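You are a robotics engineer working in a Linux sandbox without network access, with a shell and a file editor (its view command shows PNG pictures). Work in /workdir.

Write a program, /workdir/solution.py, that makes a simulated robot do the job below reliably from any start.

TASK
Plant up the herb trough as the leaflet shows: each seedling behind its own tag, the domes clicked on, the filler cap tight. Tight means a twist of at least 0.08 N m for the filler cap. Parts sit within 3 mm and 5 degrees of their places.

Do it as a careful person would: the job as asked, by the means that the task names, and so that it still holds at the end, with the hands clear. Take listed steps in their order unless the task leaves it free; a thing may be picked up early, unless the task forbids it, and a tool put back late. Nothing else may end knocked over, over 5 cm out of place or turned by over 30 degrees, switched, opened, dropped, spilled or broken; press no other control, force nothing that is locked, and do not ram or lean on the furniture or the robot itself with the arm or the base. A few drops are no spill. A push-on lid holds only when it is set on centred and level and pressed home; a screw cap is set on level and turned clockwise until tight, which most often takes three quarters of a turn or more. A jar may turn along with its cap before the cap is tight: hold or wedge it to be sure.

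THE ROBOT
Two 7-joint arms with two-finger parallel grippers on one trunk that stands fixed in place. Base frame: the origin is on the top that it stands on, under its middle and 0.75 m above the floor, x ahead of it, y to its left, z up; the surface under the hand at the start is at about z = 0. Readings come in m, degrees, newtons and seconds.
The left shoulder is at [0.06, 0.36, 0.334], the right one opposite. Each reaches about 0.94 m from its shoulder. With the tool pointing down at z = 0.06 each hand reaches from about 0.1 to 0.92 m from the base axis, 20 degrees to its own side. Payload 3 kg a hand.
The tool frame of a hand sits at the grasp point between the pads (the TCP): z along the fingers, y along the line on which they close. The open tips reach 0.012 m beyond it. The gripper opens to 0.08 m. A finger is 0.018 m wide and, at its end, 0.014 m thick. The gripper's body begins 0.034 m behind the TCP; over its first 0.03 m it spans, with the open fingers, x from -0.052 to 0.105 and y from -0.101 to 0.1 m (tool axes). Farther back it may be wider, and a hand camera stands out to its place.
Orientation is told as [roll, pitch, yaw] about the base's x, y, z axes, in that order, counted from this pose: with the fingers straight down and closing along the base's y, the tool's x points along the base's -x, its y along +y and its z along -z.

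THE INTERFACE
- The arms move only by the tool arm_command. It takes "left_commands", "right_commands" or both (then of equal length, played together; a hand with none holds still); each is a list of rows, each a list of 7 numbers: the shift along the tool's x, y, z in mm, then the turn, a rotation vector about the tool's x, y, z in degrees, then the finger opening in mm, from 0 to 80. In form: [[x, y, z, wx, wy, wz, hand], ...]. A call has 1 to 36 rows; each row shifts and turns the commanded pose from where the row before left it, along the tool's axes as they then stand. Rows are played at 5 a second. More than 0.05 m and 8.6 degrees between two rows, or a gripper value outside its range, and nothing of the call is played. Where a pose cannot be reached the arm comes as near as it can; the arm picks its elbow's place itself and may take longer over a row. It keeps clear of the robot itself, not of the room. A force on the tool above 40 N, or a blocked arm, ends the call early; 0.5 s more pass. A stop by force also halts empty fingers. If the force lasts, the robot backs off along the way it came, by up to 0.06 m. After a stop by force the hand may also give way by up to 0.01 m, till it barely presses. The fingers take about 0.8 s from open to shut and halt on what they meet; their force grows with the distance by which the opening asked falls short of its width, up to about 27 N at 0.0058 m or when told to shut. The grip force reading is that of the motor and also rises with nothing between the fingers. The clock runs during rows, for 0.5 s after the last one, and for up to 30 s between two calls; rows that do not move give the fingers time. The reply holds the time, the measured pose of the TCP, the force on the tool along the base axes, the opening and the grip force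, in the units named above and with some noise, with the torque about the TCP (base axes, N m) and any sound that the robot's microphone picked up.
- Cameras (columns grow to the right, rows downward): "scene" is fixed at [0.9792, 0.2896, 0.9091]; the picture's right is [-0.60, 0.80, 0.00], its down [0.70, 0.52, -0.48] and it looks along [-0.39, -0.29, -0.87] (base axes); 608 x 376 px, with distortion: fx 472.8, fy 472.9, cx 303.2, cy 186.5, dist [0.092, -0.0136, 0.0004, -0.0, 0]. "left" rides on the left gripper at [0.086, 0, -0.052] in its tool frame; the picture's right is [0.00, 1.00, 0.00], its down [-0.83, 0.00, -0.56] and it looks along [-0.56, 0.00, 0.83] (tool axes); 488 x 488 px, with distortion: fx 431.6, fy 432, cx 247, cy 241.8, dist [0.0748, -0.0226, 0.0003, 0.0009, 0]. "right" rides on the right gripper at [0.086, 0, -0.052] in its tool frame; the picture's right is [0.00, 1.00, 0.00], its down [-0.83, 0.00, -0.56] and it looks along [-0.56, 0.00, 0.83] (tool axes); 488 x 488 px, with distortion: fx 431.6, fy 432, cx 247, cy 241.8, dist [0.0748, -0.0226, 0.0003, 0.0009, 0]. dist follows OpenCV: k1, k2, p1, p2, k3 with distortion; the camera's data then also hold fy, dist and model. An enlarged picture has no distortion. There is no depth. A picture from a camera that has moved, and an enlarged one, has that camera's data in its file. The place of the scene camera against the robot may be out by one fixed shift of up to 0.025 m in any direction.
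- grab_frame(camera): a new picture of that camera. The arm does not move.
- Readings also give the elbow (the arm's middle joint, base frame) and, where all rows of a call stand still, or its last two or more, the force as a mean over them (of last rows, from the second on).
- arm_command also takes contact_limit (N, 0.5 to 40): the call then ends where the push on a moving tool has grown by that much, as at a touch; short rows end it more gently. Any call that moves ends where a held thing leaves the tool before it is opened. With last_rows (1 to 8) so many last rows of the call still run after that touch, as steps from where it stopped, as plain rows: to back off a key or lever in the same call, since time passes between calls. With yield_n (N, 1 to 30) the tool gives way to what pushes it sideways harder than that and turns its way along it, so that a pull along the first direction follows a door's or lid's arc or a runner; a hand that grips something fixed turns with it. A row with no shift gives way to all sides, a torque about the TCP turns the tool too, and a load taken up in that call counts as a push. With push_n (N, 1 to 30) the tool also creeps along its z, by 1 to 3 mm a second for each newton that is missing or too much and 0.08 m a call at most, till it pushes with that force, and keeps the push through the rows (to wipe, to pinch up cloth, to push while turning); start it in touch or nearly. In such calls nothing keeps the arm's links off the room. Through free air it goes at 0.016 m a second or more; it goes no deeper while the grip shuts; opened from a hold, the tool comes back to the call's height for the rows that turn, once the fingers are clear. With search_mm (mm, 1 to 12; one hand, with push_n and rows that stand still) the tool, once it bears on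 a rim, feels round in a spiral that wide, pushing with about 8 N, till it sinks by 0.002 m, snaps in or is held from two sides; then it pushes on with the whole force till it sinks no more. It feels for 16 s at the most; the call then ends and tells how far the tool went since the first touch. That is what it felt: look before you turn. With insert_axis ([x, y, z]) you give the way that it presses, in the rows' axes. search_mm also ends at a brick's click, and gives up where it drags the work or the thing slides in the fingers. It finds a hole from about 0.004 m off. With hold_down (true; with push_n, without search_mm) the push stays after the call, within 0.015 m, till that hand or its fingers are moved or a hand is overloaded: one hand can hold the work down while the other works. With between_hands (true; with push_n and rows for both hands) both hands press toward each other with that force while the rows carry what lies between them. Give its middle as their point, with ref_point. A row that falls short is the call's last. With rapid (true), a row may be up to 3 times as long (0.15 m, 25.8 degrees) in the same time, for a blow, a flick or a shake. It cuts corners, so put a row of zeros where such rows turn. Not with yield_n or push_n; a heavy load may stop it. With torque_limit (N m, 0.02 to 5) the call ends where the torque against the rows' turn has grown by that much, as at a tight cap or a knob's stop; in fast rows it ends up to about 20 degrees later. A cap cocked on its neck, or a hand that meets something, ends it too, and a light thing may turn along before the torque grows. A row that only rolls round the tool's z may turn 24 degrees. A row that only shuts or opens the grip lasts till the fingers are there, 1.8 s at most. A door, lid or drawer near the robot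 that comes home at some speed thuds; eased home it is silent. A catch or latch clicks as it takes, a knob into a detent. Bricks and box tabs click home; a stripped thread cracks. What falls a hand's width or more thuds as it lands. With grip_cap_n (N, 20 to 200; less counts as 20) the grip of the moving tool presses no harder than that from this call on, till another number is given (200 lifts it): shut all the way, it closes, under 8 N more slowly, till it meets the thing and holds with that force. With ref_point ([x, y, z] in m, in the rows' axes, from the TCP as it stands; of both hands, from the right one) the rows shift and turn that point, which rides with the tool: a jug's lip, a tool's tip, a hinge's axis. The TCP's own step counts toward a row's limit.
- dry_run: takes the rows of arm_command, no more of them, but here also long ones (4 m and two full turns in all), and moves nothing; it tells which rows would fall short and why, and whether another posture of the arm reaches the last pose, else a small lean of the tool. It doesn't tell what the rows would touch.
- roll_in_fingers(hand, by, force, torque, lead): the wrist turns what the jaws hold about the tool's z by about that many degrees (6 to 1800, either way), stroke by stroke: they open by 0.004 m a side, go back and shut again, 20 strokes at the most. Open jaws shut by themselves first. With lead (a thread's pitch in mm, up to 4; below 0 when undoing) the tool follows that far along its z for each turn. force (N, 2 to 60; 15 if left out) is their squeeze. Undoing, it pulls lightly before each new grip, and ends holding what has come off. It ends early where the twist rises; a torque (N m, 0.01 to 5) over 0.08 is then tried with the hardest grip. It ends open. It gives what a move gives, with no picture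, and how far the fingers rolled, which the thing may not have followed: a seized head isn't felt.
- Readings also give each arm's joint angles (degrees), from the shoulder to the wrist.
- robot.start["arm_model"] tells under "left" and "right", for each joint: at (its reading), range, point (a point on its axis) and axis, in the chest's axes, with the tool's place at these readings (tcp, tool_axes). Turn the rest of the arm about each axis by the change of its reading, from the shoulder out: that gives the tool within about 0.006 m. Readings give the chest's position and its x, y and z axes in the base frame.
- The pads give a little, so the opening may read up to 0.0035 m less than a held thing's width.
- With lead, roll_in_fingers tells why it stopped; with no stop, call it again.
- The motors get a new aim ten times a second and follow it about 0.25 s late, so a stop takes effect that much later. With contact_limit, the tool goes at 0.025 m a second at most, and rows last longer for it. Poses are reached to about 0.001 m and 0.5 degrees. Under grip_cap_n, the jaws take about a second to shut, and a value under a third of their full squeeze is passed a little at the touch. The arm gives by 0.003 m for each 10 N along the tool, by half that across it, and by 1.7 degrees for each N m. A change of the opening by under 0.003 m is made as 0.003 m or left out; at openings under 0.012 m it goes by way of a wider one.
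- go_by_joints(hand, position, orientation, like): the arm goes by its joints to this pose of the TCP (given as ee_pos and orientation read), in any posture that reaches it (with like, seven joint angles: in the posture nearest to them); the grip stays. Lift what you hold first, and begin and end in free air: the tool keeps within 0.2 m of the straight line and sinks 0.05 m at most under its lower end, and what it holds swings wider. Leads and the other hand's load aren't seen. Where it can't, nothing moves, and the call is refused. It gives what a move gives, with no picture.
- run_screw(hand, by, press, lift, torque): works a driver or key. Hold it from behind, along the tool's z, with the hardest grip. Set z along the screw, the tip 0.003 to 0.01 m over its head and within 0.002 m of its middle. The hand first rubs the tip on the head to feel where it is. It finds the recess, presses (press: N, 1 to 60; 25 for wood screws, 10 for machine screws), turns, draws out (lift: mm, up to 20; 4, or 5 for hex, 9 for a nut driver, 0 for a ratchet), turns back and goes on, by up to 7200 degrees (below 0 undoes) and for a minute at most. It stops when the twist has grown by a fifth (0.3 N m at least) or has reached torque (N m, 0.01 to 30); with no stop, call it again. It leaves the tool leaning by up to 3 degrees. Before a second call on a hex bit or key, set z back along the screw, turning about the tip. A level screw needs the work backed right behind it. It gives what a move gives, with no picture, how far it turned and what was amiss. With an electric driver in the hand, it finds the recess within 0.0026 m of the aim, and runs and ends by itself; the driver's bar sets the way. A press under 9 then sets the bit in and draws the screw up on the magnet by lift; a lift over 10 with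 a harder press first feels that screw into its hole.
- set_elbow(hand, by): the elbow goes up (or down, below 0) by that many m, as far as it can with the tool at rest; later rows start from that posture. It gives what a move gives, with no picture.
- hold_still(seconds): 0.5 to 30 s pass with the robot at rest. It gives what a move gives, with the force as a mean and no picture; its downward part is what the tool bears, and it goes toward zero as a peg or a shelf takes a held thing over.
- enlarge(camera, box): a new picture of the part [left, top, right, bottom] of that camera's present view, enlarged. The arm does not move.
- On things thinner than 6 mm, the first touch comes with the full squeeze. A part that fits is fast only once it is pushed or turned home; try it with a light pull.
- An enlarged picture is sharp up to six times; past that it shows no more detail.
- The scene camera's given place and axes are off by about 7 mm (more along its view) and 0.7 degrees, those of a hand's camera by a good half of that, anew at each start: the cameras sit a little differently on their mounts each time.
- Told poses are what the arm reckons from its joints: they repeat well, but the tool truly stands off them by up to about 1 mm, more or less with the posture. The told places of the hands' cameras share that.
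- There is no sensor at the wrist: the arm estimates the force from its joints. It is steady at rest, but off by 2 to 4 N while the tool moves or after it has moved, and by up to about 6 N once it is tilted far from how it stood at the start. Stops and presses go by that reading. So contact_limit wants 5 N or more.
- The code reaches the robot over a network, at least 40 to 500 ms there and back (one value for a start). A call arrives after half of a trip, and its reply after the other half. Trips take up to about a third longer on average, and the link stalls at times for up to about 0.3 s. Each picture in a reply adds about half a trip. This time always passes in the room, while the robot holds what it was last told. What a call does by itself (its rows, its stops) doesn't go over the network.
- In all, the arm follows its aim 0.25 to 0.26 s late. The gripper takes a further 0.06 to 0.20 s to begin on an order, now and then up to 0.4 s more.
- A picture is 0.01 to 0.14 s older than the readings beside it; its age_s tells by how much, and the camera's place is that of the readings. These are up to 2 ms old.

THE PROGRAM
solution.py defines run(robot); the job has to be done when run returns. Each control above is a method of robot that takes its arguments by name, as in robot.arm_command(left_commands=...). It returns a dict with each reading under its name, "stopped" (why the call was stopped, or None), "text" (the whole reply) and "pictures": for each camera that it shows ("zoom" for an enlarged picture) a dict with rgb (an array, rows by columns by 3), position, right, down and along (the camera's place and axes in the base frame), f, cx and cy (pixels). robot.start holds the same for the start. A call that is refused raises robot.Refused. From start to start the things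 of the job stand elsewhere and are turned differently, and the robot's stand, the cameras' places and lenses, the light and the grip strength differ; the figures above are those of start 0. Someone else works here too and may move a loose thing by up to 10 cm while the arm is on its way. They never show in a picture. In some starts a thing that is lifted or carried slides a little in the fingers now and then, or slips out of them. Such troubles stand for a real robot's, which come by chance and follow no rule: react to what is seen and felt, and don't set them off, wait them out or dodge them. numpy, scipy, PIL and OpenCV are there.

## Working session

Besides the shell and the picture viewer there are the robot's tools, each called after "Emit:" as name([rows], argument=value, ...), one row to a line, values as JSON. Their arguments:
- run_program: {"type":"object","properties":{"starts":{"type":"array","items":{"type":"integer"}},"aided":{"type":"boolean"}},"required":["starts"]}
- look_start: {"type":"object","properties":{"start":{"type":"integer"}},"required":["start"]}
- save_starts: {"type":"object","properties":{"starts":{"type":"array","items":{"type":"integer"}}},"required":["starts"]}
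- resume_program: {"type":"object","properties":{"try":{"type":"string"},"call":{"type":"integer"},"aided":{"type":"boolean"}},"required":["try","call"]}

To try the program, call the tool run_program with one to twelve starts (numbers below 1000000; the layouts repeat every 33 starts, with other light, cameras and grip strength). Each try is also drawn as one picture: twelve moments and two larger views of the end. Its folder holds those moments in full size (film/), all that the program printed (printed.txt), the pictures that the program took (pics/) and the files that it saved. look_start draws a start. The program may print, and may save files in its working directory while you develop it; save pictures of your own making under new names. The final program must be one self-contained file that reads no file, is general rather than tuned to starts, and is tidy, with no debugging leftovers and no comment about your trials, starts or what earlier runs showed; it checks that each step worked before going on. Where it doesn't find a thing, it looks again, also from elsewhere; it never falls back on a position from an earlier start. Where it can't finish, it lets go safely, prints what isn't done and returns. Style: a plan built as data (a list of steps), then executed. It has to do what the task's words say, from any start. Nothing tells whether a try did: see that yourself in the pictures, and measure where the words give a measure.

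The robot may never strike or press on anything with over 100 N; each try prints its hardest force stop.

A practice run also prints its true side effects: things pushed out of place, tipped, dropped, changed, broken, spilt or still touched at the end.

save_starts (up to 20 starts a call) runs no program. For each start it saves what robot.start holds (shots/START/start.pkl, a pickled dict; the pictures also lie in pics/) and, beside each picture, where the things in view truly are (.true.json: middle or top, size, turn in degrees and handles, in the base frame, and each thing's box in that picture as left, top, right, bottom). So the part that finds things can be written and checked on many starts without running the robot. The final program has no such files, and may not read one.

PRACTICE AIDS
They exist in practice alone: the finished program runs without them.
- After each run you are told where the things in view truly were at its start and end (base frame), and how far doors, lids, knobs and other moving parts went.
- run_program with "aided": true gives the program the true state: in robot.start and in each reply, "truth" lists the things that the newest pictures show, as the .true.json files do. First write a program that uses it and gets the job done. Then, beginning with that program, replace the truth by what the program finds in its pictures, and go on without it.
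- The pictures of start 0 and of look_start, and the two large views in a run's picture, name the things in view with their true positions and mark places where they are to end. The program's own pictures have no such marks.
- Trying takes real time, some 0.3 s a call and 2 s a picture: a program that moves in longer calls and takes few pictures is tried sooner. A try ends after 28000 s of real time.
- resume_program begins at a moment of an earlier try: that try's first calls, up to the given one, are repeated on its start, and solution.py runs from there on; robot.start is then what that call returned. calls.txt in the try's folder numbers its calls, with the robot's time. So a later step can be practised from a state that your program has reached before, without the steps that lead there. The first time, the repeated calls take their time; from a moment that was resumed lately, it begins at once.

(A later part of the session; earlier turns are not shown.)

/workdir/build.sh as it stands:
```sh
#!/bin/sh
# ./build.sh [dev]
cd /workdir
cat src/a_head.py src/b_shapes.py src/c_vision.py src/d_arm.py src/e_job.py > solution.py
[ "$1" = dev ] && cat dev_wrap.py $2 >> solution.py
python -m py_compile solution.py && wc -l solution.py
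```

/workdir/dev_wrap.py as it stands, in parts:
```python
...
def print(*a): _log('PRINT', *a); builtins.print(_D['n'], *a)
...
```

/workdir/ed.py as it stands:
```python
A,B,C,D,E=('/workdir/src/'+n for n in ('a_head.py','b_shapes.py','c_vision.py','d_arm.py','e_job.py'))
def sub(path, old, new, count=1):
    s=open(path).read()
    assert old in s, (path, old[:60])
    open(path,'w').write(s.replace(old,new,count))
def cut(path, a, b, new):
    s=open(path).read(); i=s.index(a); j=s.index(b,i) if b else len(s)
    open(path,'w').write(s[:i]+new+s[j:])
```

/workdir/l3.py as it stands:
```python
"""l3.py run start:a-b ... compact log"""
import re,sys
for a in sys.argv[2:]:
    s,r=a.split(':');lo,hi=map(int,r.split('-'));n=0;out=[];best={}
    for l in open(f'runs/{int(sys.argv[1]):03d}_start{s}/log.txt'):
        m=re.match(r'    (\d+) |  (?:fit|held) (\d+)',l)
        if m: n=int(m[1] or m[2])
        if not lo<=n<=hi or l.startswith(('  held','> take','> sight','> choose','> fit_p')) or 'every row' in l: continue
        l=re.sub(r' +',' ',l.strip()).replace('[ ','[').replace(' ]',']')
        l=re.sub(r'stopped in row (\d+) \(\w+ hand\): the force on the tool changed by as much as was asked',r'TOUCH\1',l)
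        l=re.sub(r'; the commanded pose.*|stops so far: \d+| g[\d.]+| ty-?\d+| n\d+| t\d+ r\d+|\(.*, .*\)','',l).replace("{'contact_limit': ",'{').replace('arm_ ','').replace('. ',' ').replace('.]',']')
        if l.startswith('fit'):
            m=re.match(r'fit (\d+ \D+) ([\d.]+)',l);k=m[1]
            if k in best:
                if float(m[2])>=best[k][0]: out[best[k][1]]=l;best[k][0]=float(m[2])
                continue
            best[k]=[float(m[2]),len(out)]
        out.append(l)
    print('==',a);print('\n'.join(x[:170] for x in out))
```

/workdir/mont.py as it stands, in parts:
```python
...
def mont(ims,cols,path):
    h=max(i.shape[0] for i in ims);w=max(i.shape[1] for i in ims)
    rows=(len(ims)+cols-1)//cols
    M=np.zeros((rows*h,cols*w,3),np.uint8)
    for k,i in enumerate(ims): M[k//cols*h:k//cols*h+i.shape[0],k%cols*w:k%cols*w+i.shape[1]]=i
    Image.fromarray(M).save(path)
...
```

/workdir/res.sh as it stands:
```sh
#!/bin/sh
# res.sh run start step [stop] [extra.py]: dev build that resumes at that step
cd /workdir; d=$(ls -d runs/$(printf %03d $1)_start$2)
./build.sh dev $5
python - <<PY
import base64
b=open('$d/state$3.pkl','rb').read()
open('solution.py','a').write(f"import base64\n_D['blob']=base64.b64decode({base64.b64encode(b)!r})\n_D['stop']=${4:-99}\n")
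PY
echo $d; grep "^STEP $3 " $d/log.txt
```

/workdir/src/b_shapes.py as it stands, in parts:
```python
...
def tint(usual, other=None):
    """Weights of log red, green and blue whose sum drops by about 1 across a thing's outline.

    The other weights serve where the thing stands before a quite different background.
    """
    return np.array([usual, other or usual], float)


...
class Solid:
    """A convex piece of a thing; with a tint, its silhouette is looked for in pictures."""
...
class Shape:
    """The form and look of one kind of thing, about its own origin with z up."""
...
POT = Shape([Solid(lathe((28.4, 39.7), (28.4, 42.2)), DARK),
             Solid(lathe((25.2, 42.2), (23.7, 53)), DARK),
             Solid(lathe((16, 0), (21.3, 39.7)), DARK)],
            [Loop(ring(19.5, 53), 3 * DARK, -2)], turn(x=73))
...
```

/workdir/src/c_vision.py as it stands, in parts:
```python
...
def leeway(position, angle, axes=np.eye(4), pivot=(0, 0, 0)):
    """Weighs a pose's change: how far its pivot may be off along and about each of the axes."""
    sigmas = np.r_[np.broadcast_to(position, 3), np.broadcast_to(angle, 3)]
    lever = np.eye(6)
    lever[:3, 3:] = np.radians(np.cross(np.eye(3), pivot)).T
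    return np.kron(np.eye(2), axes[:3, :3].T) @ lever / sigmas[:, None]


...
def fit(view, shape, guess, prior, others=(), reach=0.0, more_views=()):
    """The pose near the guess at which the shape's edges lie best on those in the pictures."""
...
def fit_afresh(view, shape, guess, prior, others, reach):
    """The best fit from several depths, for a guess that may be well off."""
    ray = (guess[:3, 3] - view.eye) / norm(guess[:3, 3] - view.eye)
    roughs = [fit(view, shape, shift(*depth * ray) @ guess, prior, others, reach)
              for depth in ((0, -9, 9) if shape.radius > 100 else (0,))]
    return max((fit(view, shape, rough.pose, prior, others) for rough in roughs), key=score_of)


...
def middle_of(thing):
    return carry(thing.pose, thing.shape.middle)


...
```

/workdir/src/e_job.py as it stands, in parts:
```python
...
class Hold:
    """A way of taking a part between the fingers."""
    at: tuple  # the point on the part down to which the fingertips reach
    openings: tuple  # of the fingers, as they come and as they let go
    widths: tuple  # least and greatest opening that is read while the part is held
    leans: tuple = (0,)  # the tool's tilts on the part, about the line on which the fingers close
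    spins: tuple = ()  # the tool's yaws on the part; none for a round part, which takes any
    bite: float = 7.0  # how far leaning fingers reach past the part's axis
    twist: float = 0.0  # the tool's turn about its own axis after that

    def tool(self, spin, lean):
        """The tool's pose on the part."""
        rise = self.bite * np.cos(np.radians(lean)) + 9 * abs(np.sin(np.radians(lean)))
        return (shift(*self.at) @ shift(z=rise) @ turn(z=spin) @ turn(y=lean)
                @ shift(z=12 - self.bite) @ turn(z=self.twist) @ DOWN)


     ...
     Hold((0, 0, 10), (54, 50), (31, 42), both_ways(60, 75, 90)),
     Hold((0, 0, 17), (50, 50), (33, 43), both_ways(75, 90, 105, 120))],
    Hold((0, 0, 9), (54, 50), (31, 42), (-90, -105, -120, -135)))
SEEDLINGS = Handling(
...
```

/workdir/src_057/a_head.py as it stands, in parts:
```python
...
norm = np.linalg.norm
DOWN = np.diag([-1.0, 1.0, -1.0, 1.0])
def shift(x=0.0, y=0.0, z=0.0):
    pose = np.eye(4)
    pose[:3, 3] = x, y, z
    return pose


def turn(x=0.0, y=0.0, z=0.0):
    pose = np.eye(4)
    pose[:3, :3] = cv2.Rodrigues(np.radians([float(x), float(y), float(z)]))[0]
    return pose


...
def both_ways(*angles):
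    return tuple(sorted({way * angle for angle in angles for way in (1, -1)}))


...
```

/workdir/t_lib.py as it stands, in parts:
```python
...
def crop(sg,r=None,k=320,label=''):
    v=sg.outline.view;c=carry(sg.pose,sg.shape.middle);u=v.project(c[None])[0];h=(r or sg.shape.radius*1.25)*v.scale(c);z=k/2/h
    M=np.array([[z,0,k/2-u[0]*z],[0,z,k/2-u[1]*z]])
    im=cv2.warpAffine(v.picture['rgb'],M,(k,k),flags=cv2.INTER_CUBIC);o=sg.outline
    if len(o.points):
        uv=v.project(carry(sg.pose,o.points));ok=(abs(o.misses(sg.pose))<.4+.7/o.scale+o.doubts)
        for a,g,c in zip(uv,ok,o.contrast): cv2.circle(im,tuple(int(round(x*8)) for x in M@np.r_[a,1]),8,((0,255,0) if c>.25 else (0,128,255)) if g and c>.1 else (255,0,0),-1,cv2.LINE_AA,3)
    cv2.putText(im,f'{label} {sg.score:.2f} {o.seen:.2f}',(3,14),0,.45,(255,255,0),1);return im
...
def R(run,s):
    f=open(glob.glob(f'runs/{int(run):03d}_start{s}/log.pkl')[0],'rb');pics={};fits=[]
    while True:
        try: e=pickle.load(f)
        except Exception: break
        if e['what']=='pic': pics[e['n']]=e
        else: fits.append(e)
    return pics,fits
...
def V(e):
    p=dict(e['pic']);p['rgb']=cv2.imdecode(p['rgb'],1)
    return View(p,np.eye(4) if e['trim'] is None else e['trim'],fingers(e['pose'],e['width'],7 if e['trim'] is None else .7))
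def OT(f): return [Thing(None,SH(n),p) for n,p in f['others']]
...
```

View /workdir/v/a.png

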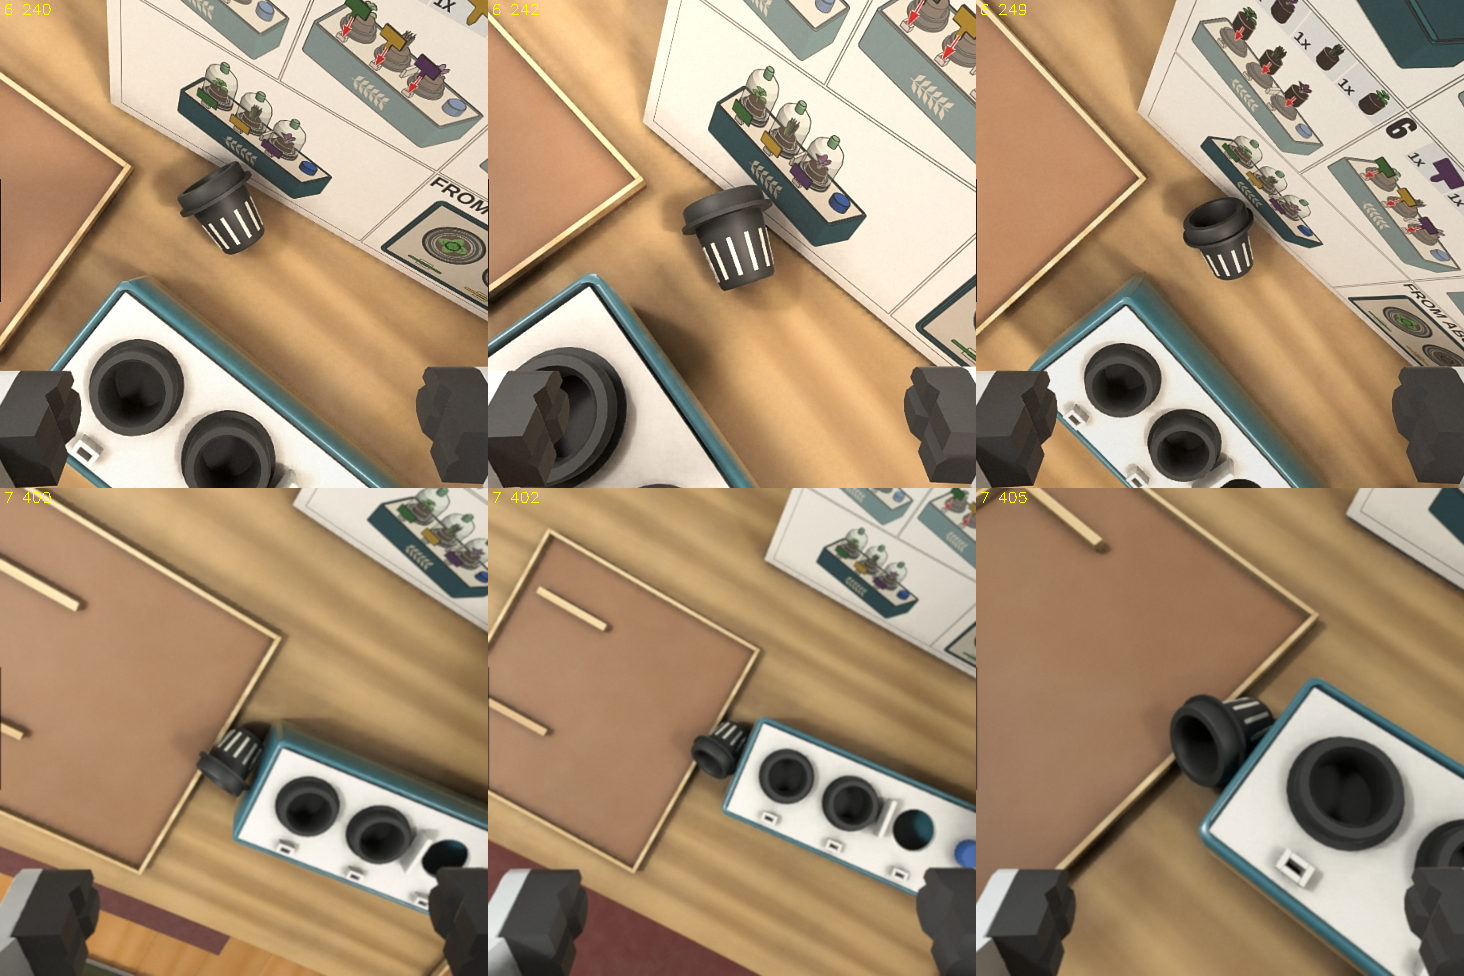

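```bash
cd /workdir && time python t_mc.py 132 3 && python - <<'EOF'
from ed import *
sub(E, '''    twist: float = 0.0  # the tool's turn about its own axis after that
''', '''    twist: float = 0.0  # the tool's turn about its own axis after that
    aside: float = 0.0  # how far off the part's axis the fingers close, to take it by its wall
''')
sub(E, "@ shift(z=12 - self.bite) @ turn(z=self.twist) @ DOWN)", "@ shift(0, self.aside, 12 - self.bite) @ turn(z=self.twist) @ DOWN)")
sub(E, '''     Hold((0, 0, 17), (50, 50), (33, 43), both_ways(75, 90, 105, 120))],
''', '''     Hold((0, 0, 17), (50, 50), (33, 43), both_ways(75, 90, 105, 120)),
     *(Hold((0, 0, 44.5), (17, 17), (2, 9), both_ways(0, 20, 40, 58), bite=9, aside=wall)
       for wall in both_ways(21))],
''')
EOF
time python t_mc.py 132 3; python t_why.py 63 6 c252 pot | tail -6;  python t_why.py 63 7 $(ls runs/063_start7 | grep statec | sed 's/state//;s/.pkl//' | sort -k1.2n | tail -1) pot | tail -6
```

```text
pot Counter({'F': 54, 'P': 44, 'c': 14, '0': 10, '1': 7, '2': 1, '!': 1, 'n': 1}) max t 4
    39!
pot Counter({'F': 54, 'P': 44, '3': 13, '0': 10, '1': 7, 'c': 2, '2': 1, '4': 1}) max t 3
    
   right at44.5 lean58 strain0.37 tilt26 low11 room-12.8 leaflet er67
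   left at44.5 lean58 strain1.15 tilt26 low11 room-12.8 leaflet er81
   right at44.5 lean-58 strain1.13 tilt26 low27 room-20.6 leaflet er41
   right at44.5 lean-58 strain1.21 tilt26 low11 room-12.8 leaflet er67
   left at44.5 lean-58 strain0.48 tilt26 low11 room-12.8 leaflet er81
   right at44.5 lean-58 strain1.28 tilt19 low34 room-21.3 leaflet er37
   right at44.5 lean-58 strain0.22 tilt19 low34 room20.3 pot er190
   right at44.5 lean-40 strain0.20 tilt26 low25 room20.0 trough er190
   right at44.5 lean20 strain0.53 tilt79 low-12 room13.6 trough er176
   right at44.5 lean58 strain0.54 tilt19 low34 room20.3 pot er190
   right at44.5 lean40 strain0.57 tilt26 low25 room20.0 trough er190
   right at44.5 lean-20 strain0.22 tilt79 low-55 room13.6 trough er176
real	1m2.537s
user	1m51.900s
sys	0m0.156s

real	0m53.353s
user	1m33.310s
sys	0m0.559s
```

```bash
cd /workdir && time python t_mc.py 132 12 6 9 1; ls runs/063_start7 | grep statec | sed 's/state//;s/.pkl//' | sort -k1.2n | tr '\n' ' '; grep -n "PRINT" runs/063_start7/log.txt | head -20
```

```text
dome Counter({'P': 104, '0': 16, 'c': 10, '!': 1, '1': 1}) max t 6
    1!
chive seedling Counter({'n': 38, '1': 31, 'c': 29, '2': 18, 'P': 13, '!': 3}) max t 4
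    4! 26! 127!
chive tag Counter({'c': 51, '0': 34, 'P': 24, '2': 10, '?': 7, 'n': 5, '!': 1}) max t 13
    22? 24! 27? 58? 61? 63? 83? 127?
filler cap Counter({'2': 51, '3': 44, 'c': 14, '!': 12, 'P': 8, 'n': 3}) max t 2
    5! 10! 33! 36! 45! 64! 88! 92! 95! 98! 99! 121!
c14 c53 c94 c155 c177 c201 c226 c242 c260 c284 c362 201:PRINT DEV DROP 1 front z90
205:PRINT filler cap: dropped
423:PRINT DEV DROP 3 right z48
427:PRINT pot: dropped
543:PRINT pot: the pot is out of reach
595:PRINT pot: the pot is out of reach
657:PRINT pot: the pot is out of reach
794:PRINT pot: the pot is out of reach
893:PRINT pot: the pot is out of reach
899:PRINT Not done: pot, basil seedling, chive seedling, red kale seedling, basil tag, chive tag, red kale tag, dome, dome, dome
real	5m29.267s
user	9m36.107s
sys	0m0.279s
```

```bash
cd /workdir; ./res.sh 63 7 c226 4; sed -n '224,228p' runs/063_start7/calls.txt
```

```text
2071 solution.py
runs/063_start7
224 527.4 s arm_command
225 529.0 s arm_command
226 529.2 s grab_frame
227 530.9 s go_by_joints
228 535.7 s arm_command
```

Emit:
resume_program(try="063_start7", call=226, aided=true)

```text
start 7: the program ran to its end; ended at 1570 s after 313 calls; force stops 0; side effects: none; picture: runs/064_start7/film.png
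truly, at the start (base frame, m): herb trough middle [0.489, 0.003, 0.031], turned 93.0 degrees; pot deck middle [0.419, -0.398, 0.025], turned 4.0 degrees; wick pot middle [0.645, -0.035, 0.027], turned -175.0 degrees; basil seedling middle [0.527, 0.313, 0.036], turned 88.0 degrees; basil tag middle [0.61, 0.395, 0.025], turned 88.0 degrees; wick pot middle [0.514, -0.276, 0.032], turned 87.0 degrees; chive seedling middle [0.53, 0.398, 0.038], turned 88.0 degrees; chive tag middle [0.605, 0.225, 0.025], turned 88.0 degrees; wick pot middle [0.438, -0.199, 0.032], turned 66.0 degrees; red kale seedling middle [0.538, 0.245, 0.035], turned 142.0 degrees; red kale tag middle [0.607, 0.31, 0.025], turned 88.0 degrees; filler cap middle [0.517, -0.207, 0.013], turned 87.0 degrees; clear dome middle [0.43, 0.23, 0.047], turned 88.0 degrees; clear dome middle [0.432, 0.315, 0.047], turned 88.0 degrees; clear dome middle [0.435, 0.4, 0.047], turned 88.0 degrees; parts tray middle [0.517, 0.313, 0.012], turned 88.0 degrees
truly, at the end (base frame, m): herb trough middle [0.489, 0.003, 0.031], turned 93.0 degrees; pot deck middle [0.49, 0.003, 0.067], turned 93.0 degrees; wick pot middle [0.488, -0.087, 0.048], turned -152.0 degrees; basil seedling middle [0.527, 0.313, 0.036], turned 88.0 degrees; basil tag middle [0.61, 0.395, 0.025], turned 88.0 degrees; wick pot middle [0.483, -0.018, 0.048], turned 91.0 degrees; chive seedling middle [0.53, 0.398, 0.038], turned 88.0 degrees; chive tag middle [0.605, 0.225, 0.025], turned 88.0 degrees; wick pot middle [0.479, 0.052, 0.048], turned -171.0 degrees; red kale seedling middle [0.538, 0.245, 0.035], turned 142.0 degrees; red kale tag middle [0.607, 0.31, 0.025], turned 88.0 degrees; filler cap middle [0.475, 0.11, 0.069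], turned -61.0 degrees; clear dome middle [0.43, 0.23, 0.047], turned 88.0 degrees; clear dome middle [0.432, 0.315, 0.047], turned 88.0 degrees; clear dome middle [0.435, 0.4, 0.047], turned 88.0 degrees; herb trough leaflet middle [0.195, 0.004, 0.133], turned 87.0 degrees
241 pot: the pot is not where it was
330 pot: the pot is not where it was
366 pot: the pot is not to be seen
405 pot: the pot is not to be seen
438 pot: the pot is not where it was
470 pot: the pot is not where it was
CRASH SystemError: dev stop
```

```bash
cd /workdir && python l3.py 64 7:226-335 | cut -c1-200 | head -170
```

```text
== 7:226-335
227 go_b r 0 {'hand': 'right', 'position': [0.481259049774674, -0.018788263514148185, 0.13813067782269173], 'orientation': [-0.6339638572165917, -0.5916257539276528, 63.3
228 r 18 [499.3 -137.3 236.5] [0 34.3 26.6] F [-0.2 0.8 2.8] w80.1 j4
scene trough [488.4 3 0.4] y93.3 l[0 0.2]
scene deck [488.6 3 60.4] y93.3 l[0 0.2]
scene leaflet [191.2 8.2 0] y86.3 l[2.5 -0.9]
scene filler cap [474.3 110.5 61.5] y93.4 l[0.1 0]
scene pot [481.8 -17.5 21.9] y93.2 l[-0 0]
scene pot [485.9 -87.5 21.9] y93.2 l[-0 0]
scene pot [468.3 -151.5 13.2] y75.6 l[16.2 57.9]
scene dome [428.3 319.9 3.4] y1.9 l[0.2 0.3]
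scene dome [426.1 234.8 2.5] y0.9 l[0.1 0.3]
scene dome [430.2 402.4 3.3] y1.1 l[-0.3 0.2]
scene basil seedling [522.9 316.7 5.4] y6.1 l[-0.1 0.1]
scene chive seedling [524.5 400.3 4.4] y0.4 l[0.4 0.4]
scene red kale seedling [537.8 245.1 6.4] y0.1 l[0.1 -0.2]
scene basil tag [606.7 398.4 6] y87.8 l[-0.2 -3.1]
scene chive tag [605.4 226.2 6] y88.7 l[-0.4 -1.1]
scene red kale tag [604.2 313.5 6] y88.4 l[0.1 -3]
> inspect pot
230 r 11 [564.7 -93.7 168.7] [0.2 54.9 40.1] F [-0.1 1 4.2] w80.1 j5
232 r 29 [508.9 -197.4 165.6] [-0.1 0.1 114.9] F [-0.4 1 0.8] w80.1 j17
234 r 33 [454.9 -132.8 164.9] [0.1 0 -34.4] F [-0.7 -0.5 1.4] w80.1 j17
236 r 22 [474.3 -170.9 278.2] [0.1 20.2 40] F [0.2 1.5 2.6] w80.1 j14
fit 231 pot 0.62 0.97 [467.7 -152 13.2] y164.4 l[16.3 58.5] d [-0.1 -0.3 -0] ERR [-1 0.8 -0.8] tt61
> make_room pot
> pick right pot at44.5 lean40
240 r 18 [530 -199 90.4] [10.2 20 -6.8] F [-1.2 0.9 1.5] w16.9 j9
fit 241 pot 0.33 0.98 [467.1 -150 14.3] y-4.2 l[15.3 58.4] d [-0.6 2 1] ERR [-1.6 3.1 0.4] tt61
PRINT pot: the pot is not where it was
> recover
242 r 3 [545.8 -210.1 137.1] [10.2 20 -6.8] F [-0.1 1.8 1.4] w16.9 j8
243 r 19 [399.5 -557.8 359.4] [-0.2 -0.2 -0.1] F [-1.2 1.3 1] w16.9 j-13
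244 go_b l 0 {'hand': 'left', 'position': [0.3985, 0.5583, 0.3592], 'orientation': [-0.5000000000000001, 0.1000000000000065, 0.09999999999999996], 'like': [-26.9, -32.6, 
245 l 25 [521.2 -25.3 250.1] [0.1 34.3 -39.7] F [1.5 0.7 -0.6] w79.8 j29
fit 246 deck 1.00 0.75 [489.9 3.1 61.2] y93.7 l[0 0.2] d [1.3 0.1 0.8] ERR [-0.1 1.1 1.2] tt0
SAVE c246
247 go_b l 0 {'hand': 'left', 'position': [0.5217066480989347, -0.025239437279053242, 0.24970308217961257], 'orientation': [0.21765924789290392, 34.41271090894767, -39.50
248 l 25 [399.5 559.2 359.4] [0 0.3 -0.1] F [2.1 0.1 -0.2] w79.8 j-31
249 r 19 [504.1 -132.8 236.2] [-0.1 34.6 26.8] F [-1.4 1.3 2.3] w79.6 j19
scene pot None
missing ['pot']
251 r 9 [402.1 -184.7 322.8] [-0.1 14.2 26.9] F [-0.1 1.5 1.3] w79.6 j17
scene pot [474.3 -91 41.5] y-0.5 l[3 3.6]
253 r 10 [508.8 -67.7 237.6] [0.4 34 32.9] F [0.5 1.9 3.4] w79.6 j22
scene pot [486.5 -86.6 19.6] y-0.5 l[0.1 0.1]
> inspect pot
255 r 9 [534.1 -32.7 203.4] [0.3 45.4 48.1] F [-1.9 2.2 4.5] w79.6 j21
257 r 27 [510.3 -123.7 183.6] [0.2 0.4 122.6] F [-1.2 1.7 1.2] w79.6 j39
259 go_b r 0 {'hand': 'right', 'position': [0.5101754073545295, -0.1236315865772947, 0.18377356170477935], 'orientation': [-0.03198387917405414, 0.319673970453679, 122.63
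260 r 33 [447.8 -66.2 183.8] [0.2 -0.1 -27.4] F [-0.1 0.5 1.7] w79.6 j6
262 r 22 [473.9 -101.7 297.7] [0.1 19.9 47.3] F [-1.8 1.4 3.9] w79.6 j6
fit 256 pot 0.99 0.70 [486.4 -87.5 20.7] y10.2 l[-0.5 0.3] d [0 0 -0] ERR [-1.5 -0.3 -0.8] tt0
264 r 11 [537.2 -121.3 408.3] [-0.1 34 26.8] F [-1.7 0.2 3.1] w79.6 j3
266 r 12 [430.1 -326.1 408.3] [0.1 34.8 4.9] F [-1.3 1.3 2.6] w79.6 j-7
268 r 10 [560.7 -458.9 408.9] [0.3 34.2 -10.8] F [-0.8 1.6 1.6] w79.6 j-20
270 r 12 [399.6 -557.1 360] [0 0.1 -0.4] F [-0.7 1.6 1.8] w79.6 j-26
271 go_b l 0 {'hand': 'left', 'position': [0.3995, 0.5592, 0.3594], 'orientation': [0.0, 0.30000000000000676, -0.1], 'like': [-26.200000000000003, -33.3, 0.0, 142.2, -17.
272 l 21 [505.2 86 408.9] [0.3 34.1 -31.2] F [1.2 -0.7 -1.5] w79.8 j28
274 go_b l 0 {'hand': 'left', 'position': [0.5053713478674068, 0.08583960108509925, 0.4083091393128992], 'orientation': [0.3842440327460738, 34.13727817599344, -31.107175
275 l 11 [551.8 282.2 409.8] [0.1 34.2 -8.7] F [1.9 -0.7 -1.3] w79.8 j-10
scene pot [467.7 -152.1 14.2] y77.6 l[15.4 57.5]
277 l 15 [400.6 558 359.7] [0.1 0 -0.2] F [1.9 0.3 -1.1] w79.8 j-28
278 go_b r 0 {'hand': 'right', 'position': [0.3996, -0.5571, 0.36], 'orientation': [2.4848083448933725e-17, 0.09999999999999377, -0.39999999999999997], 'like': [-26.8, -3
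279 r 19 [504 -132.5 236] [0 34.2 26.7] F [-0.9 1.2 3.2] w79.6 j25
scene pot None
missing ['pot']
281 r 9 [402.6 -185.2 323.4] [0 14.3 26.9] F [0.2 2.5 2.2] w79.6 j23
scene pot [474.6 -90.6 41.2] y168.0 l[3.2 3.6]
283 r 10 [509.9 -68.6 236.7] [0 34.4 32.9] F [-1.4 0.5 3] w79.6 j28
scene pot [486.4 -86.8 19.5] y167.7 l[0.1 0.1]
> inspect pot
285 go_b r 0 {'hand': 'right', 'position': [0.5098284515716626, -0.06860073813253698, 0.23675875497823798], 'orientation': [0.0034585710602820065, 34.338946901745146, 32.
286 r 9 [534.4 -33.5 203.5] [-0.2 45.1 47.6] F [-2.4 0.5 4.1] w79.6 j5
288 r 27 [510.5 -123.9 183.9] [0.2 0.3 122.7] F [-1.1 0.5 1.6] w79.6 j16
290 r 33 [447.4 -67 183.3] [0.4 0 -27.4] F [-0.6 0.1 1.1] w79.6 j14
292 r 22 [472.2 -101.1 297.2] [0.2 20.2 47.6] F [-1.2 1 1.5] w79.6 j14
fit 287 pot 0.99 0.70 [486.4 -87.2 20.7] y177.7 l[-0.4 0.4] d [-0 -0 0] ERR [-1.5 -0.1 -0.8] tt0
294 r 11 [536.8 -121 408.4] [0.2 34.5 26.8] F [-1.6 2.3 2.6] w79.6 j10
296 r 12 [431.2 -326.1 407.8] [0.5 34.4 5.5] F [-1.5 1.8 3] w79.6 j-1
298 r 10 [560 -458.3 408.3] [0 34.4 -11.1] F [-0.7 2.4 3.5] w79.6 j-9
300 r 12 [399 -557.6 359.8] [-0.2 -0.2 -0.5] F [0 1.4 1.4] w79.6 j-18
301 go_b l 0 {'hand': 'left', 'position': [0.4006, 0.558, 0.3597], 'orientation': [0.10000000000000002, 0.0, -0.2], 'like': [-26.5, -32.5, 0.0, 142.5, -16.2, 67.5, -16.4]
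302 l 20 [506.2 86.8 409.1] [0.3 34.4 -31.2] F [0.1 0.7 -0.4] w79.8 j29
304 go_b l 0 {'hand': 'left', 'position': [0.5062463578196493, 0.0866725509007988, 0.4090137328098082], 'orientation': [0.3641446536477442, 34.53046873020496, -31.0648635
305 l 11 [552.3 283.2 409.7] [0.2 34.3 -8.5] F [-0.1 1 -1.4] w79.8 j-10
scene pot None
missing ['pot']
307 l 15 [400.4 558.1 360.7] [0.1 0.1 -0.2] F [1.1 0 -0.6] w79.8 j-28
308 r 13 [310.2 -430.7 409.2] [0 34.3 -15.9] F [-0.9 1.7 0.7] w79.6 j-5
310 r 15 [609.6 -303.9 410.6] [-0.4 24.2 5.2] F [-0.8 1.7 3.2] w79.6 j5
312 r 13 [413.2 -106.3 409.1] [0.1 34.1 35.7] F [-0.9 0.9 3.1] w79.6 j20
314 r 10 [593.5 -93.9 409.4] [0.1 24.4 26.4] F [-0.8 2.4 2.5] w79.6 j16
scene pot [466.2 -151.8 17.5] y75.8 l[16 58.6]
316 r 10 [503.7 -132.4 236.6] [0.1 33.9 27.4] F [-0.4 2.3 3.4] w79.6 j15
> inspect pot
318 r 11 [565.1 -94.4 169.9] [0.1 55.1 39.8] F [0.1 2.2 3.3] w79.6 j13
320 r 29 [507.7 -198 167.6] [0.5 0.1 115] F [-0.8 0.9 2.4] w79.6 j29
322 go_b r 0 {'hand': 'right', 'position': [0.5076556304937403, -0.19823163791563636, 0.16765113130935047], 'orientation': [0.28980912572045936, 0.003229024949855568, 115
323 r 33 [454.1 -132.8 167] [0.3 -0.3 -35.1] F [-0.2 0.8 0.8] w79.6 j6
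325 r 22 [473.8 -171.2 280] [0.2 20 40.6] F [-1.3 1.8 2.1] w79.6 j4
fit 319 pot 0.63 0.98 [467.8 -152.3 13.4] y89.0 l[16.1 58.4] d [-0 0 0] ERR [-1 0.6 -0.6] tt61
> make_room pot
> pick right pot at44.5 lean40
329 r 18 [528.3 -198.4 91.3] [10.2 20.1 -6.8] F [-1.5 1.8 1.6] w17.4 j-2
fit 330 pot 0.34 0.78 [465.6 -144.3 20.8] y0.1 l[11.9 58.7] d [-0.1 -0.4 0.6] ERR [-2.9 10.2 7.1] tt61
PRINT pot: the pot is not where it was
> recover
331 r 3 [544.7 -210.1 137.7] [10.2 20.1 -6.8] F [-1.5 1.6 1.4] w17.4 j-3
332 r 19 [398.5 -557.5 359.9] [-0.3 -0.4 -0.1] F [-0.6 2.2 0.7] w17.4 j-22
333 go_b l 0 {'hand': 'left', 'position': [0.4004, 0.5581, 0.3607], 'orientation': [0.10000000000000002, 0.09999999999999377, -0.2], 'like': [-26.4, -32.6, 0.0, 142.3, -1
334 l 25 [522.3 -26.1 248.7] [0.3 34.3 -39.7] F [2 0.8 -0.9] w79.8 j28
fit 335 deck 1.00 0.74 [489.7 2.9 61.5] y93.7 l[0.1 0.2] d [-0.2 -0.2 0.3] ERR [-0.2 0.9 1.5] tt0
SAVE c335
```

```bash
cd /workdir && cat > t_t.py <<'EOF'
from t_lib import *
pics,fits=R(64,7)
ims=[]
good=[f for f in fits if f['n']==231][-1]
good=max([f for f in fits if f['n']==231],key=lambda f:f['score'])
for n in (229,231,233,235,241,250,330,237):
    v=V(pics[n])
    sg=fit(v,POT,good['pose'],leeway(1,1),OT(good))
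    ims.append(crop(sg,k=400,label=str(n)))
mont(ims,4,'v/a.png')
EOF
python t_t.py; python l3.py 64 7:470-540 | cut -c1-200 | sed -n '20,90p'
```

```text
scene pot None
missing ['pot']
486 r 8 [403.1 -185.6 322.2] [0 14.1 26.8] F [-1.9 2.2 0.9] w79.8 j8
missing ['pot']
488 r 9 [505.6 -133.6 407.9] [0.3 34.5 27.2] F [-2.6 1.5 3.3] w79.8 j10
scene pot [467.9 -152.2 14.2] y65.2 l[15.6 57.4]
> inspect pot
490 r 12 [565.3 -94.7 170.7] [-0.3 54.8 39.8] F [-3 2.6 4] w79.8 j9
492 r 29 [507.8 -198.9 165.9] [0.2 -0.2 114.5] F [-2.8 0.7 2.7] w79.8 j21
494 r 33 [454.4 -132.6 165.7] [-0.2 -0.4 -34.3] F [-1.4 0.4 2.8] w79.8 j21
496 r 22 [473.8 -173.2 279.1] [0.1 19.6 39.9] F [-1.4 2.4 2.7] w79.8 j18
fit 491 pot 0.63 0.97 [467.8 -152.1 13.4] y1.9 l[16.3 58.4] d [0 -0 -0] ERR [-1 0.7 -0.6] tt61
> make_room pot
> pick right pot at44.5 lean58
500 r 34 [511.8 -196.6 94.9] [-9.4 -2.6 170.1] F [-2.7 1.3 0] w16.9 j23
fit 501 pot 0.63 0.94 [468.8 -151.8 12.7] y174.8 l[17.1 57.1] d [0.2 0.1 -0.1] ERR [-0.3 0.7 -0.9] tt61
502 r 8 {8} [510.4 -191 65.2] [-9.5 -1.2 169.6] F [-2.1 1.4 1.1] w16.9 j21
fit 503 pot 0.53 0.80 [468.5 -152.2 13.1] y175.3 l[16.7 57.7] d [-0.1 -0.1 0.1] ERR [-0.4 0.4 -0.7] tt61
504 r 7 {8} [513 -187.5 41.1] [-9.5 -1.2 169.6] F [-1.8 1.1 1] w16.9 j19
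505 r 3 [513.2 -187.4 42.1] [-9.2 -1.5 169.6] F [-0.8 2.8 2.7] w6.5 j19
506 r 6 {30} [512.4 -187.1 63] [-9.1 -1.5 169.6] F [-1.9 1.5 -0.2] w6.5 j20
507 r 3 [512.7 -187 86] [-9.4 -1.7 169.6] F [-1.6 1.2 0.4] w6.5 j23
fit 508 pot 0.83 0.48 [467.5 -152.6 55.8] y175.3 l[16 57.1] d [-2.9 -0.9 2.7] ERR [-0.5 0.2 -1.7] tt61
> set_down right
509 r 36 [459.3 -307.8 131.5] [7.5 55 54.1] F [-1.1 1.2 3.6] w6.5 j2
510 r 8 [457.9 -313.4 101.4] [-1.1 58.3 44] F [-2.4 1.2 4] w6.5 j1
fit 511 pot 1.00 0.49 [470.9 -330.5 41.6] y45.1 l[-0.4 -0.4] d [0.1 0 -0.1] ERR [-1.3 0.7 0.1] tt1
512 r 3 [457.7 -313.1 75] [-0.2 58.2 44.8] F [-2.3 1.4 4.3] w6.5 j1
fit 513 pot 0.99 0.49 [470.3 -329.4 15] y45.2 l[0.1 -0.2] d [0.1 0 -0] ERR [-0.8 0.6 -0.5] tt1
514 r 2 [457.6 -314.6 75.3] [-0.2 58.2 44.8] F [-2.6 2.6 3.6] w6.5 j1
515 r 17 {6} [457.7 -314.5 65.5] [-0.2 58.2 44.8] F [-2.3 1.4 3.5] w6.5 j1 TOUCH14
516 r 3 [457.7 -314.5 65.5] [-0.2 58.2 44.8] F [-2.4 1.4 3.4] w16.4 j1
517 r 4 [457.2 -314.7 145.4] [0.7 58.2 45.6] F [-1.9 1.6 2.9] w16.4 j1
518 r 19 [512.2 -327.5 236.4] [0.1 33.9 4.3] F [-2.2 2 3] w79.8 j-4
scene pot [470.5 -330.8 4] y45.0 l[-0.1 0]
> inspect pot
> pick right pot at45.5 lean0
522 r 18 [470.7 -330.6 116.6] [0.2 0.1 44.6] F [-1.6 1 1] w65.8 j-3
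fit 523 pot 0.94 1.00 [470 -331.4 4.7] y39.6 l[-0.4 0.5] d [-0.1 -0.1 0] ERR [-1.8 0.8 -0.8] tt0
524 r 8 {8} [471.1 -331.7 87.1] [0.2 0.1 45.1] F [-1.8 1 0.9] w65.8 j-2
fit 525 pot 0.92 1.00 [470.4 -331 4.2] y47.5 l[-0.2 0.2] d [0.4 0.5 -0.8] ERR [-1.5 1.1 -1.3] tt0
526 r 7 {8} [470.6 -331.9 62.1] [0.2 0.1 45.1] F [-2.3 2.3 0.8] w65.8 j-2
527 r 3 [470.6 -331.9 62.1] [0.2 0.1 45.1] F [-2.3 2.2 0.7] w48.9 j-2
528 r 6 {30} [470.3 -331.9 83.8] [0.2 0.1 45.1] F [-1.8 1 1.1] w48.9 j-2
529 r 3 [470.3 -331.7 107.3] [0.2 0.1 45.1] F [-1.6 0.5 0.7] w48.9 j-2
fit 530 pot 0.84 0.92 [470.6 -331.2 49.7] y45.1 l[-0.1 0.1] d [0.1 0.2 0.2] ERR [-0.4 0.8 -0.8] tt0
> set_in right pot
531 r 28 [476.8 51.2 143.5] [-0.1 0.1 63.8] F [-1.1 1.7 0.7] w48.9 j15
fit 532 pot 0.69 0.92 [477.2 51.8 86.2] y63.8 l[-0.2 -0.3] d [-0.1 0 -3] ERR [-0.9 -0.2 -0.3] tt0
fit 532 deck 1.00 0.28 [488.6 2.7 60.7] y93.2 l[0 0.2] d [-0.9 -0.4 -0.9] ERR [-1.4 -0.3 0.7] tt0
533 r 3 [478 51.7 123.2] [0.6 0.4 63.3] F [-2.8 2.7 0.8] w48.9 j15
fit 534 pot 0.71 0.92 [477.2 51.9 65.7] y63.3 l[-0.1 0.4] d [0 0 -0] ERR [-0.6 -0 -0.8] tt0
fit 534 deck 1.00 0.25 [488.4 2.6 60.5] y93.3 l[-0 0.2] d [-0.1 -0 -0.2] ERR [-1.5 -0.4 0.5] tt0
535 r 13 {7} [477.6 51.4 87.4] [0.6 0.4 63.3] F [-2 1.5 -0.3] w48.9 j14
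536 r 9 {6} [477.7 51.3 78.4] [-0.1 0.1 63.3] F [-2.6 0.7 2.4] w48.9 j13
537 r 3 [477.7 51.3 78.4] [-0.1 0.1 63.3] F [-2.5 0.7 2.5] w57.7 j13
538 r 4 [477.6 51.1 138.5] [-0.1 0.1 63.3] F [-1.8 1 1] w57.7 j15
> check_seated right pot pot
fit 539 deck 1.00 0.30 [488.4 2.9 60.3] y93.3 l[-0 0.2] d [-0 0.2 -0.1] ERR [-1.6 -0.1 0.3] tt0
fit 539 pot 1.00 0.82 [477.1 51.6 21] y93.1 l[-0.3 0.5] d [-0.3 -0.7 -0.9] ERR [-1.7 -0.3 -0.5] tt0
STEP 5 basil seedling call 539
Traceback (most recent call last):
File "solution.py", line 2070, in run
try: _resume
~~~~~~~^^^^^^^^^^^^^^^^^^^^^^^^^^^
File "solution.py", line 2068, in _resume
print
~~~~~~~~~~~~~~~~~~~^^^^^^^^^^^^^^^^^^^^^^^^^^^^^^
File "solution.py", line 2055, in _carry2
if i > _D.get
^^^^^^^^^^^^^^^^^^^^^^^^^^^^^
```

View /workdir/v/a.png

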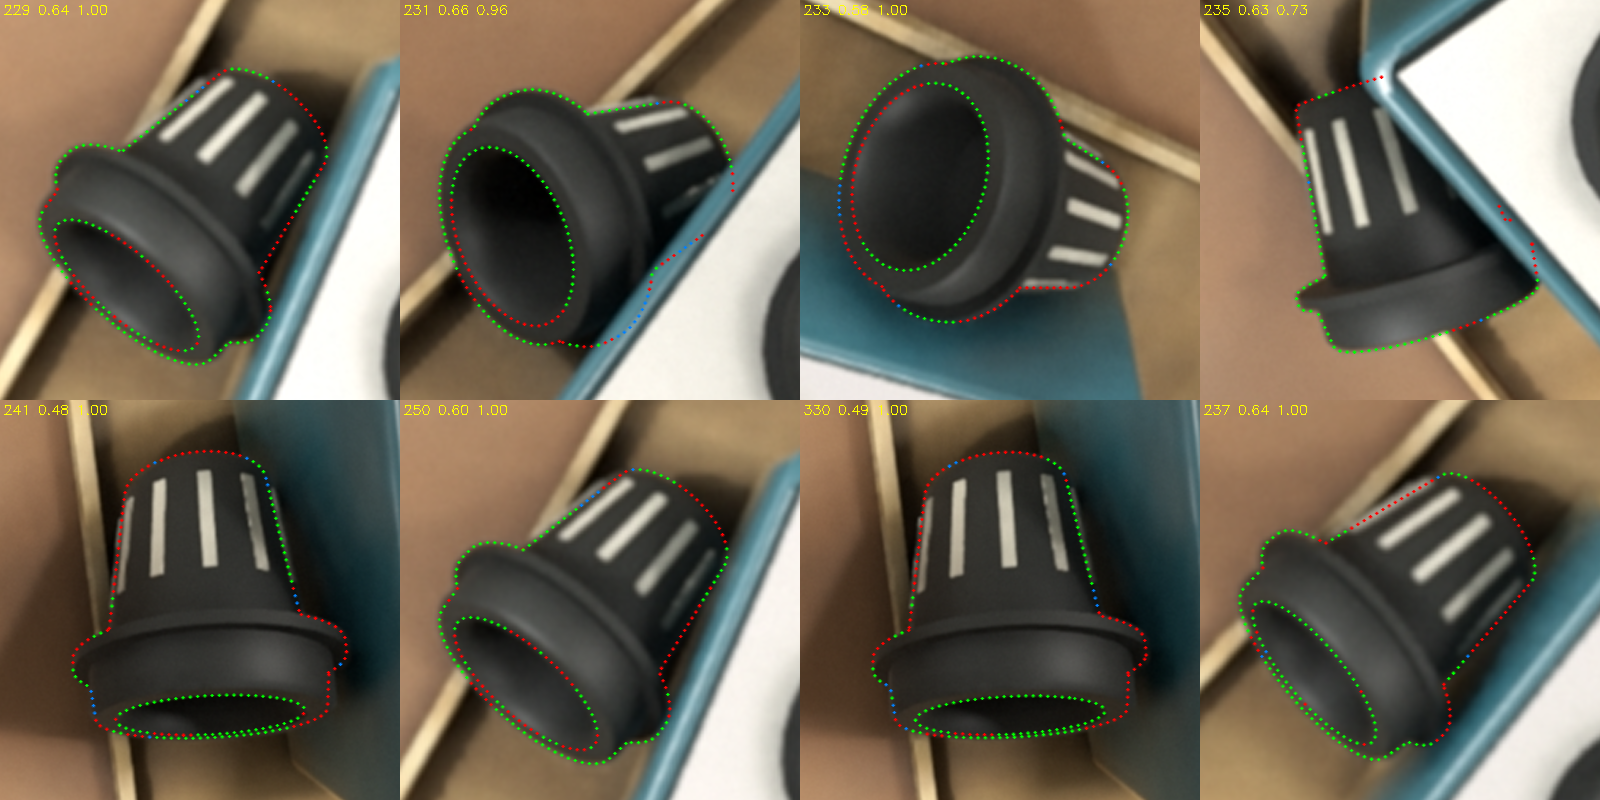

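```bash
cd /workdir && cat > t_t.py <<'EOF'
from t_lib import *
import collections,re
def mk(o):
    D=tint((-0.6,-0.4,-0.2),o)
    return Shape([Solid(s.points,D) for s in POT.solids],POT.marks,POT.fallen)
VAR={'old':POT,'h1':mk((-1,0,1)),'h1.5':mk((-1.5,0,1.5)),'h2':mk((-2,0,2)),'m':mk((-2,-0.2,1.8))}
pics,fits=R(64,7)
good=max([f for f in fits if f['n']==231],key=lambda f:f['score'])
for k,sh in VAR.items():
    print(k,[round(fit(V(pics[n]),sh,good['pose'],leeway(1,1),OT(good)).score,2) for n in (229,231,233,235,241,250,330,237)],
      [round(fit_afresh(V(pics[n]),sh,good['pose'],leeway(2,1.5),OT(good),6).score,2) for n in (229,231,233,235,241,250,330,237)])
res=collections.defaultdict(list)
for d in sorted(glob.glob('runs/05[36]_*')):
    run,s=map(int,re.match(r'runs/(\d+)_start(\d+)',d).groups())
    pics,fits=R(run,s);seen=set()
    for f in fits:
        if f['shape']!='pot' or (f['n'],f['ctx']) in seen or f['ctx']=='inspect': continue
        seen.add((f['n'],f['ctx']));e=pics[f['n']];v=V(e)
        q=[np.array(t['centre'])*1000 for t in e['truth'] if 'wick' in t['name']]
        if not q: continue
        for k,sh in VAR.items():
            sg=fit(v,sh,f['guess'],f['prior'],OT(f),f['reach'])
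            res[f['ctx'],k].append((sg.score,*min([middle_of(sg)-c for c in q],key=norm)))
for k in sorted(res):
    a=np.array(res[k]);print(k,len(a),'score',np.percentile(a[:,0],[1,10,50]),'xy',np.percentile(norm(a[:,1:3],axis=1),[50,90,99]),'z',np.percentile(a[:,3],[5,50,95]))
EOF
time python t_t.py
```

```text
old [0.64, 0.66, 0.58, 0.63, 0.48, 0.6, 0.49, 0.64] [0.66, 0.66, 0.6, 0.63, 0.31, 0.63, 0.34, 0.67]
h1 [0.7, 0.69, 0.6, 0.71, 0.61, 0.67, 0.63, 0.75] [0.71, 0.69, 0.61, 0.71, 0.61, 0.69, 0.63, 0.76]
h1.5 [0.69, 0.75, 0.61, 0.76, 0.68, 0.64, 0.69, 0.78] [0.69, 0.73, 0.63, 0.74, 0.69, 0.65, 0.69, 0.77]
h2 [0.71, 0.75, 0.6, 0.73, 0.73, 0.67, 0.73, 0.76] [0.7, 0.74, 0.63, 0.75, 0.7, 0.68, 0.73, 0.77]
m [0.7, 0.73, 0.62, 0.72, 0.68, 0.67, 0.68, 0.77] [0.69, 0.73, 0.63, 0.73, 0.67, 0.66, 0.67, 0.75]
('check_seated', 'h1') 72 score [0.88 0.89 0.98] xy [0.65 1.11 1.42] z [-0.57  0.15  1.05]
('check_seated', 'h1.5') 72 score [0.87 0.89 0.98] xy [0.65 1.11 1.42] z [-0.57  0.15  1.04]
('check_seated', 'h2') 72 score [0.88 0.9  0.98] xy [0.64 1.11 1.42] z [-0.57  0.15  1.04]
('check_seated', 'm') 72 score [0.88 0.89 0.98] xy [0.65 1.11 1.42] z [-0.57  0.15  1.05]
('check_seated', 'old') 72 score [0.88 0.89 0.98] xy [0.65 1.11 1.42] z [-0.56  0.16  1.05]
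('hand_over', 'h1') 2 score [0.76 0.77 0.78] xy [0.74 0.87 0.9 ] z [-0.38 -0.28 -0.17]
('hand_over', 'h1.5') 2 score [0.77 0.77 0.79] xy [0.74 0.86 0.89] z [-0.43 -0.3  -0.17]
('hand_over', 'h2') 2 score [0.77 0.77 0.79] xy [0.75 0.87 0.9 ] z [-0.39 -0.28 -0.17]
('hand_over', 'm') 2 score [0.76 0.77 0.78] xy [0.74 0.88 0.91] z [-0.43 -0.3  -0.17]
('hand_over', 'old') 2 score [0.76 0.77 0.78] xy [0.73 0.87 0.9 ] z [-0.36 -0.26 -0.17]
('pick', 'h1') 155 score [0.12 0.83 0.93] xy [ 0.63  1.22 55.47] z [-0.83 -0.15  0.64]
('pick', 'h1.5') 155 score [0.13 0.84 0.93] xy [ 0.62  1.23 55.51] z [-0.84 -0.16  0.64]
('pick', 'h2') 155 score [0.14 0.85 0.94] xy [ 0.62  1.27 55.47] z [-0.91 -0.17  0.55]
('pick', 'm') 155 score [0.11 0.84 0.93] xy [ 0.63  1.22 55.5 ] z [-0.91 -0.2   0.56]
('pick', 'old') 155 score [0.11 0.8  0.9 ] xy [ 0.63  1.24 56.08] z [-0.83 -0.15  0.62]
('set_in', 'h1') 341 score [0.87 0.9  1.  ] xy [0.8  1.43 2.2 ] z [-0.19  0.58  2.24]
('set_in', 'h1.5') 341 score [0.87 0.9  1.  ] xy [0.8  1.43 2.2 ] z [-0.19  0.58  2.24]
('set_in', 'h2') 341 score [0.87 0.9  1.  ] xy [0.8  1.43 2.2 ] z [-0.19  0.58  2.24]
('set_in', 'm') 341 score [0.87 0.9  1.  ] xy [0.8  1.43 2.2 ] z [-0.19  0.58  2.24]
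('set_in', 'old') 341 score [0.87 0.9  1.  ] xy [0.8  1.43 2.2 ] z [-0.19  0.58  2.24]
('sight_load', 'h1') 227 score [0.64 0.69 0.77] xy [0.74 1.34 1.62] z [-0.93  0.08  1.05]
('sight_load', 'h1.5') 227 score [0.65 0.69 0.77] xy [0.74 1.34 1.61] z [-0.93  0.08  1.07]
('sight_load', 'h2') 227 score [0.65 0.7  0.78] xy [0.73 1.33 1.6 ] z [-0.92  0.09  1.07]
('sight_load', 'm') 227 score [0.64 0.69 0.77] xy [0.74 1.34 1.63] z [-0.93  0.07  1.06]
('sight_load', 'old') 227 score [0.62 0.68 0.75] xy [0.74 1.34 1.63] z [-0.93  0.07  1.06]
real	2m0.110s
user	1m58.859s
sys	0m1.016s
```

```bash
cd /workdir && cat t_sv.py && (time python t_sv.py) 2>&1 | tail -15
```

```text
from t_lib import *
import sys
from multiprocessing import Pool
def one(a):
    run,s=a;pics,_=R(run,s);ns=sorted(pics)[:5];sc=Scene();t0=time.time()
    sc.take_in(*[V(pics[n]) for n in ns]);tr=[t for n in ns for t in pics[n]['truth']];bad=[]
    for t in sc.known():
        if t is sc.leaflet: continue
        c=carry(t.pose,t.kind.shape.middle);q=[norm((c-np.array(x['centre'])*1000)[:2]) for x in tr if kind_of(x['name'])==t.kind.name]
        if min(q,default=99)>16: bad.append((t.kind.name,round(min(q,default=99))))
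    return f'{run}/{s} {time.time()-t0:.0f}s missing {[t.kind.name for t in sc.missing()]} bad {bad}'
cv2.setNumThreads(1)
with Pool(2) as p:
    for r in p.imap(one,[(25,s) for s in (0,2,4,7,10,11,12,13,14,15,18,19)]+[(22,s) for s in (8,9,21,22)]): print(r)
25/11 18s missing ['pot'] bad []
25/12 19s missing [] bad []
25/13 16s missing [] bad []
25/14 20s missing ['pot'] bad []
25/15 19s missing [] bad []
25/18 16s missing [] bad []
25/19 19s missing [] bad []
22/8 21s missing [] bad []
22/9 20s missing [] bad []
22/21 19s missing [] bad []
22/22 18s missing [] bad []

real	2m24.610s
user	4m43.411s
sys	0m0.709s
```

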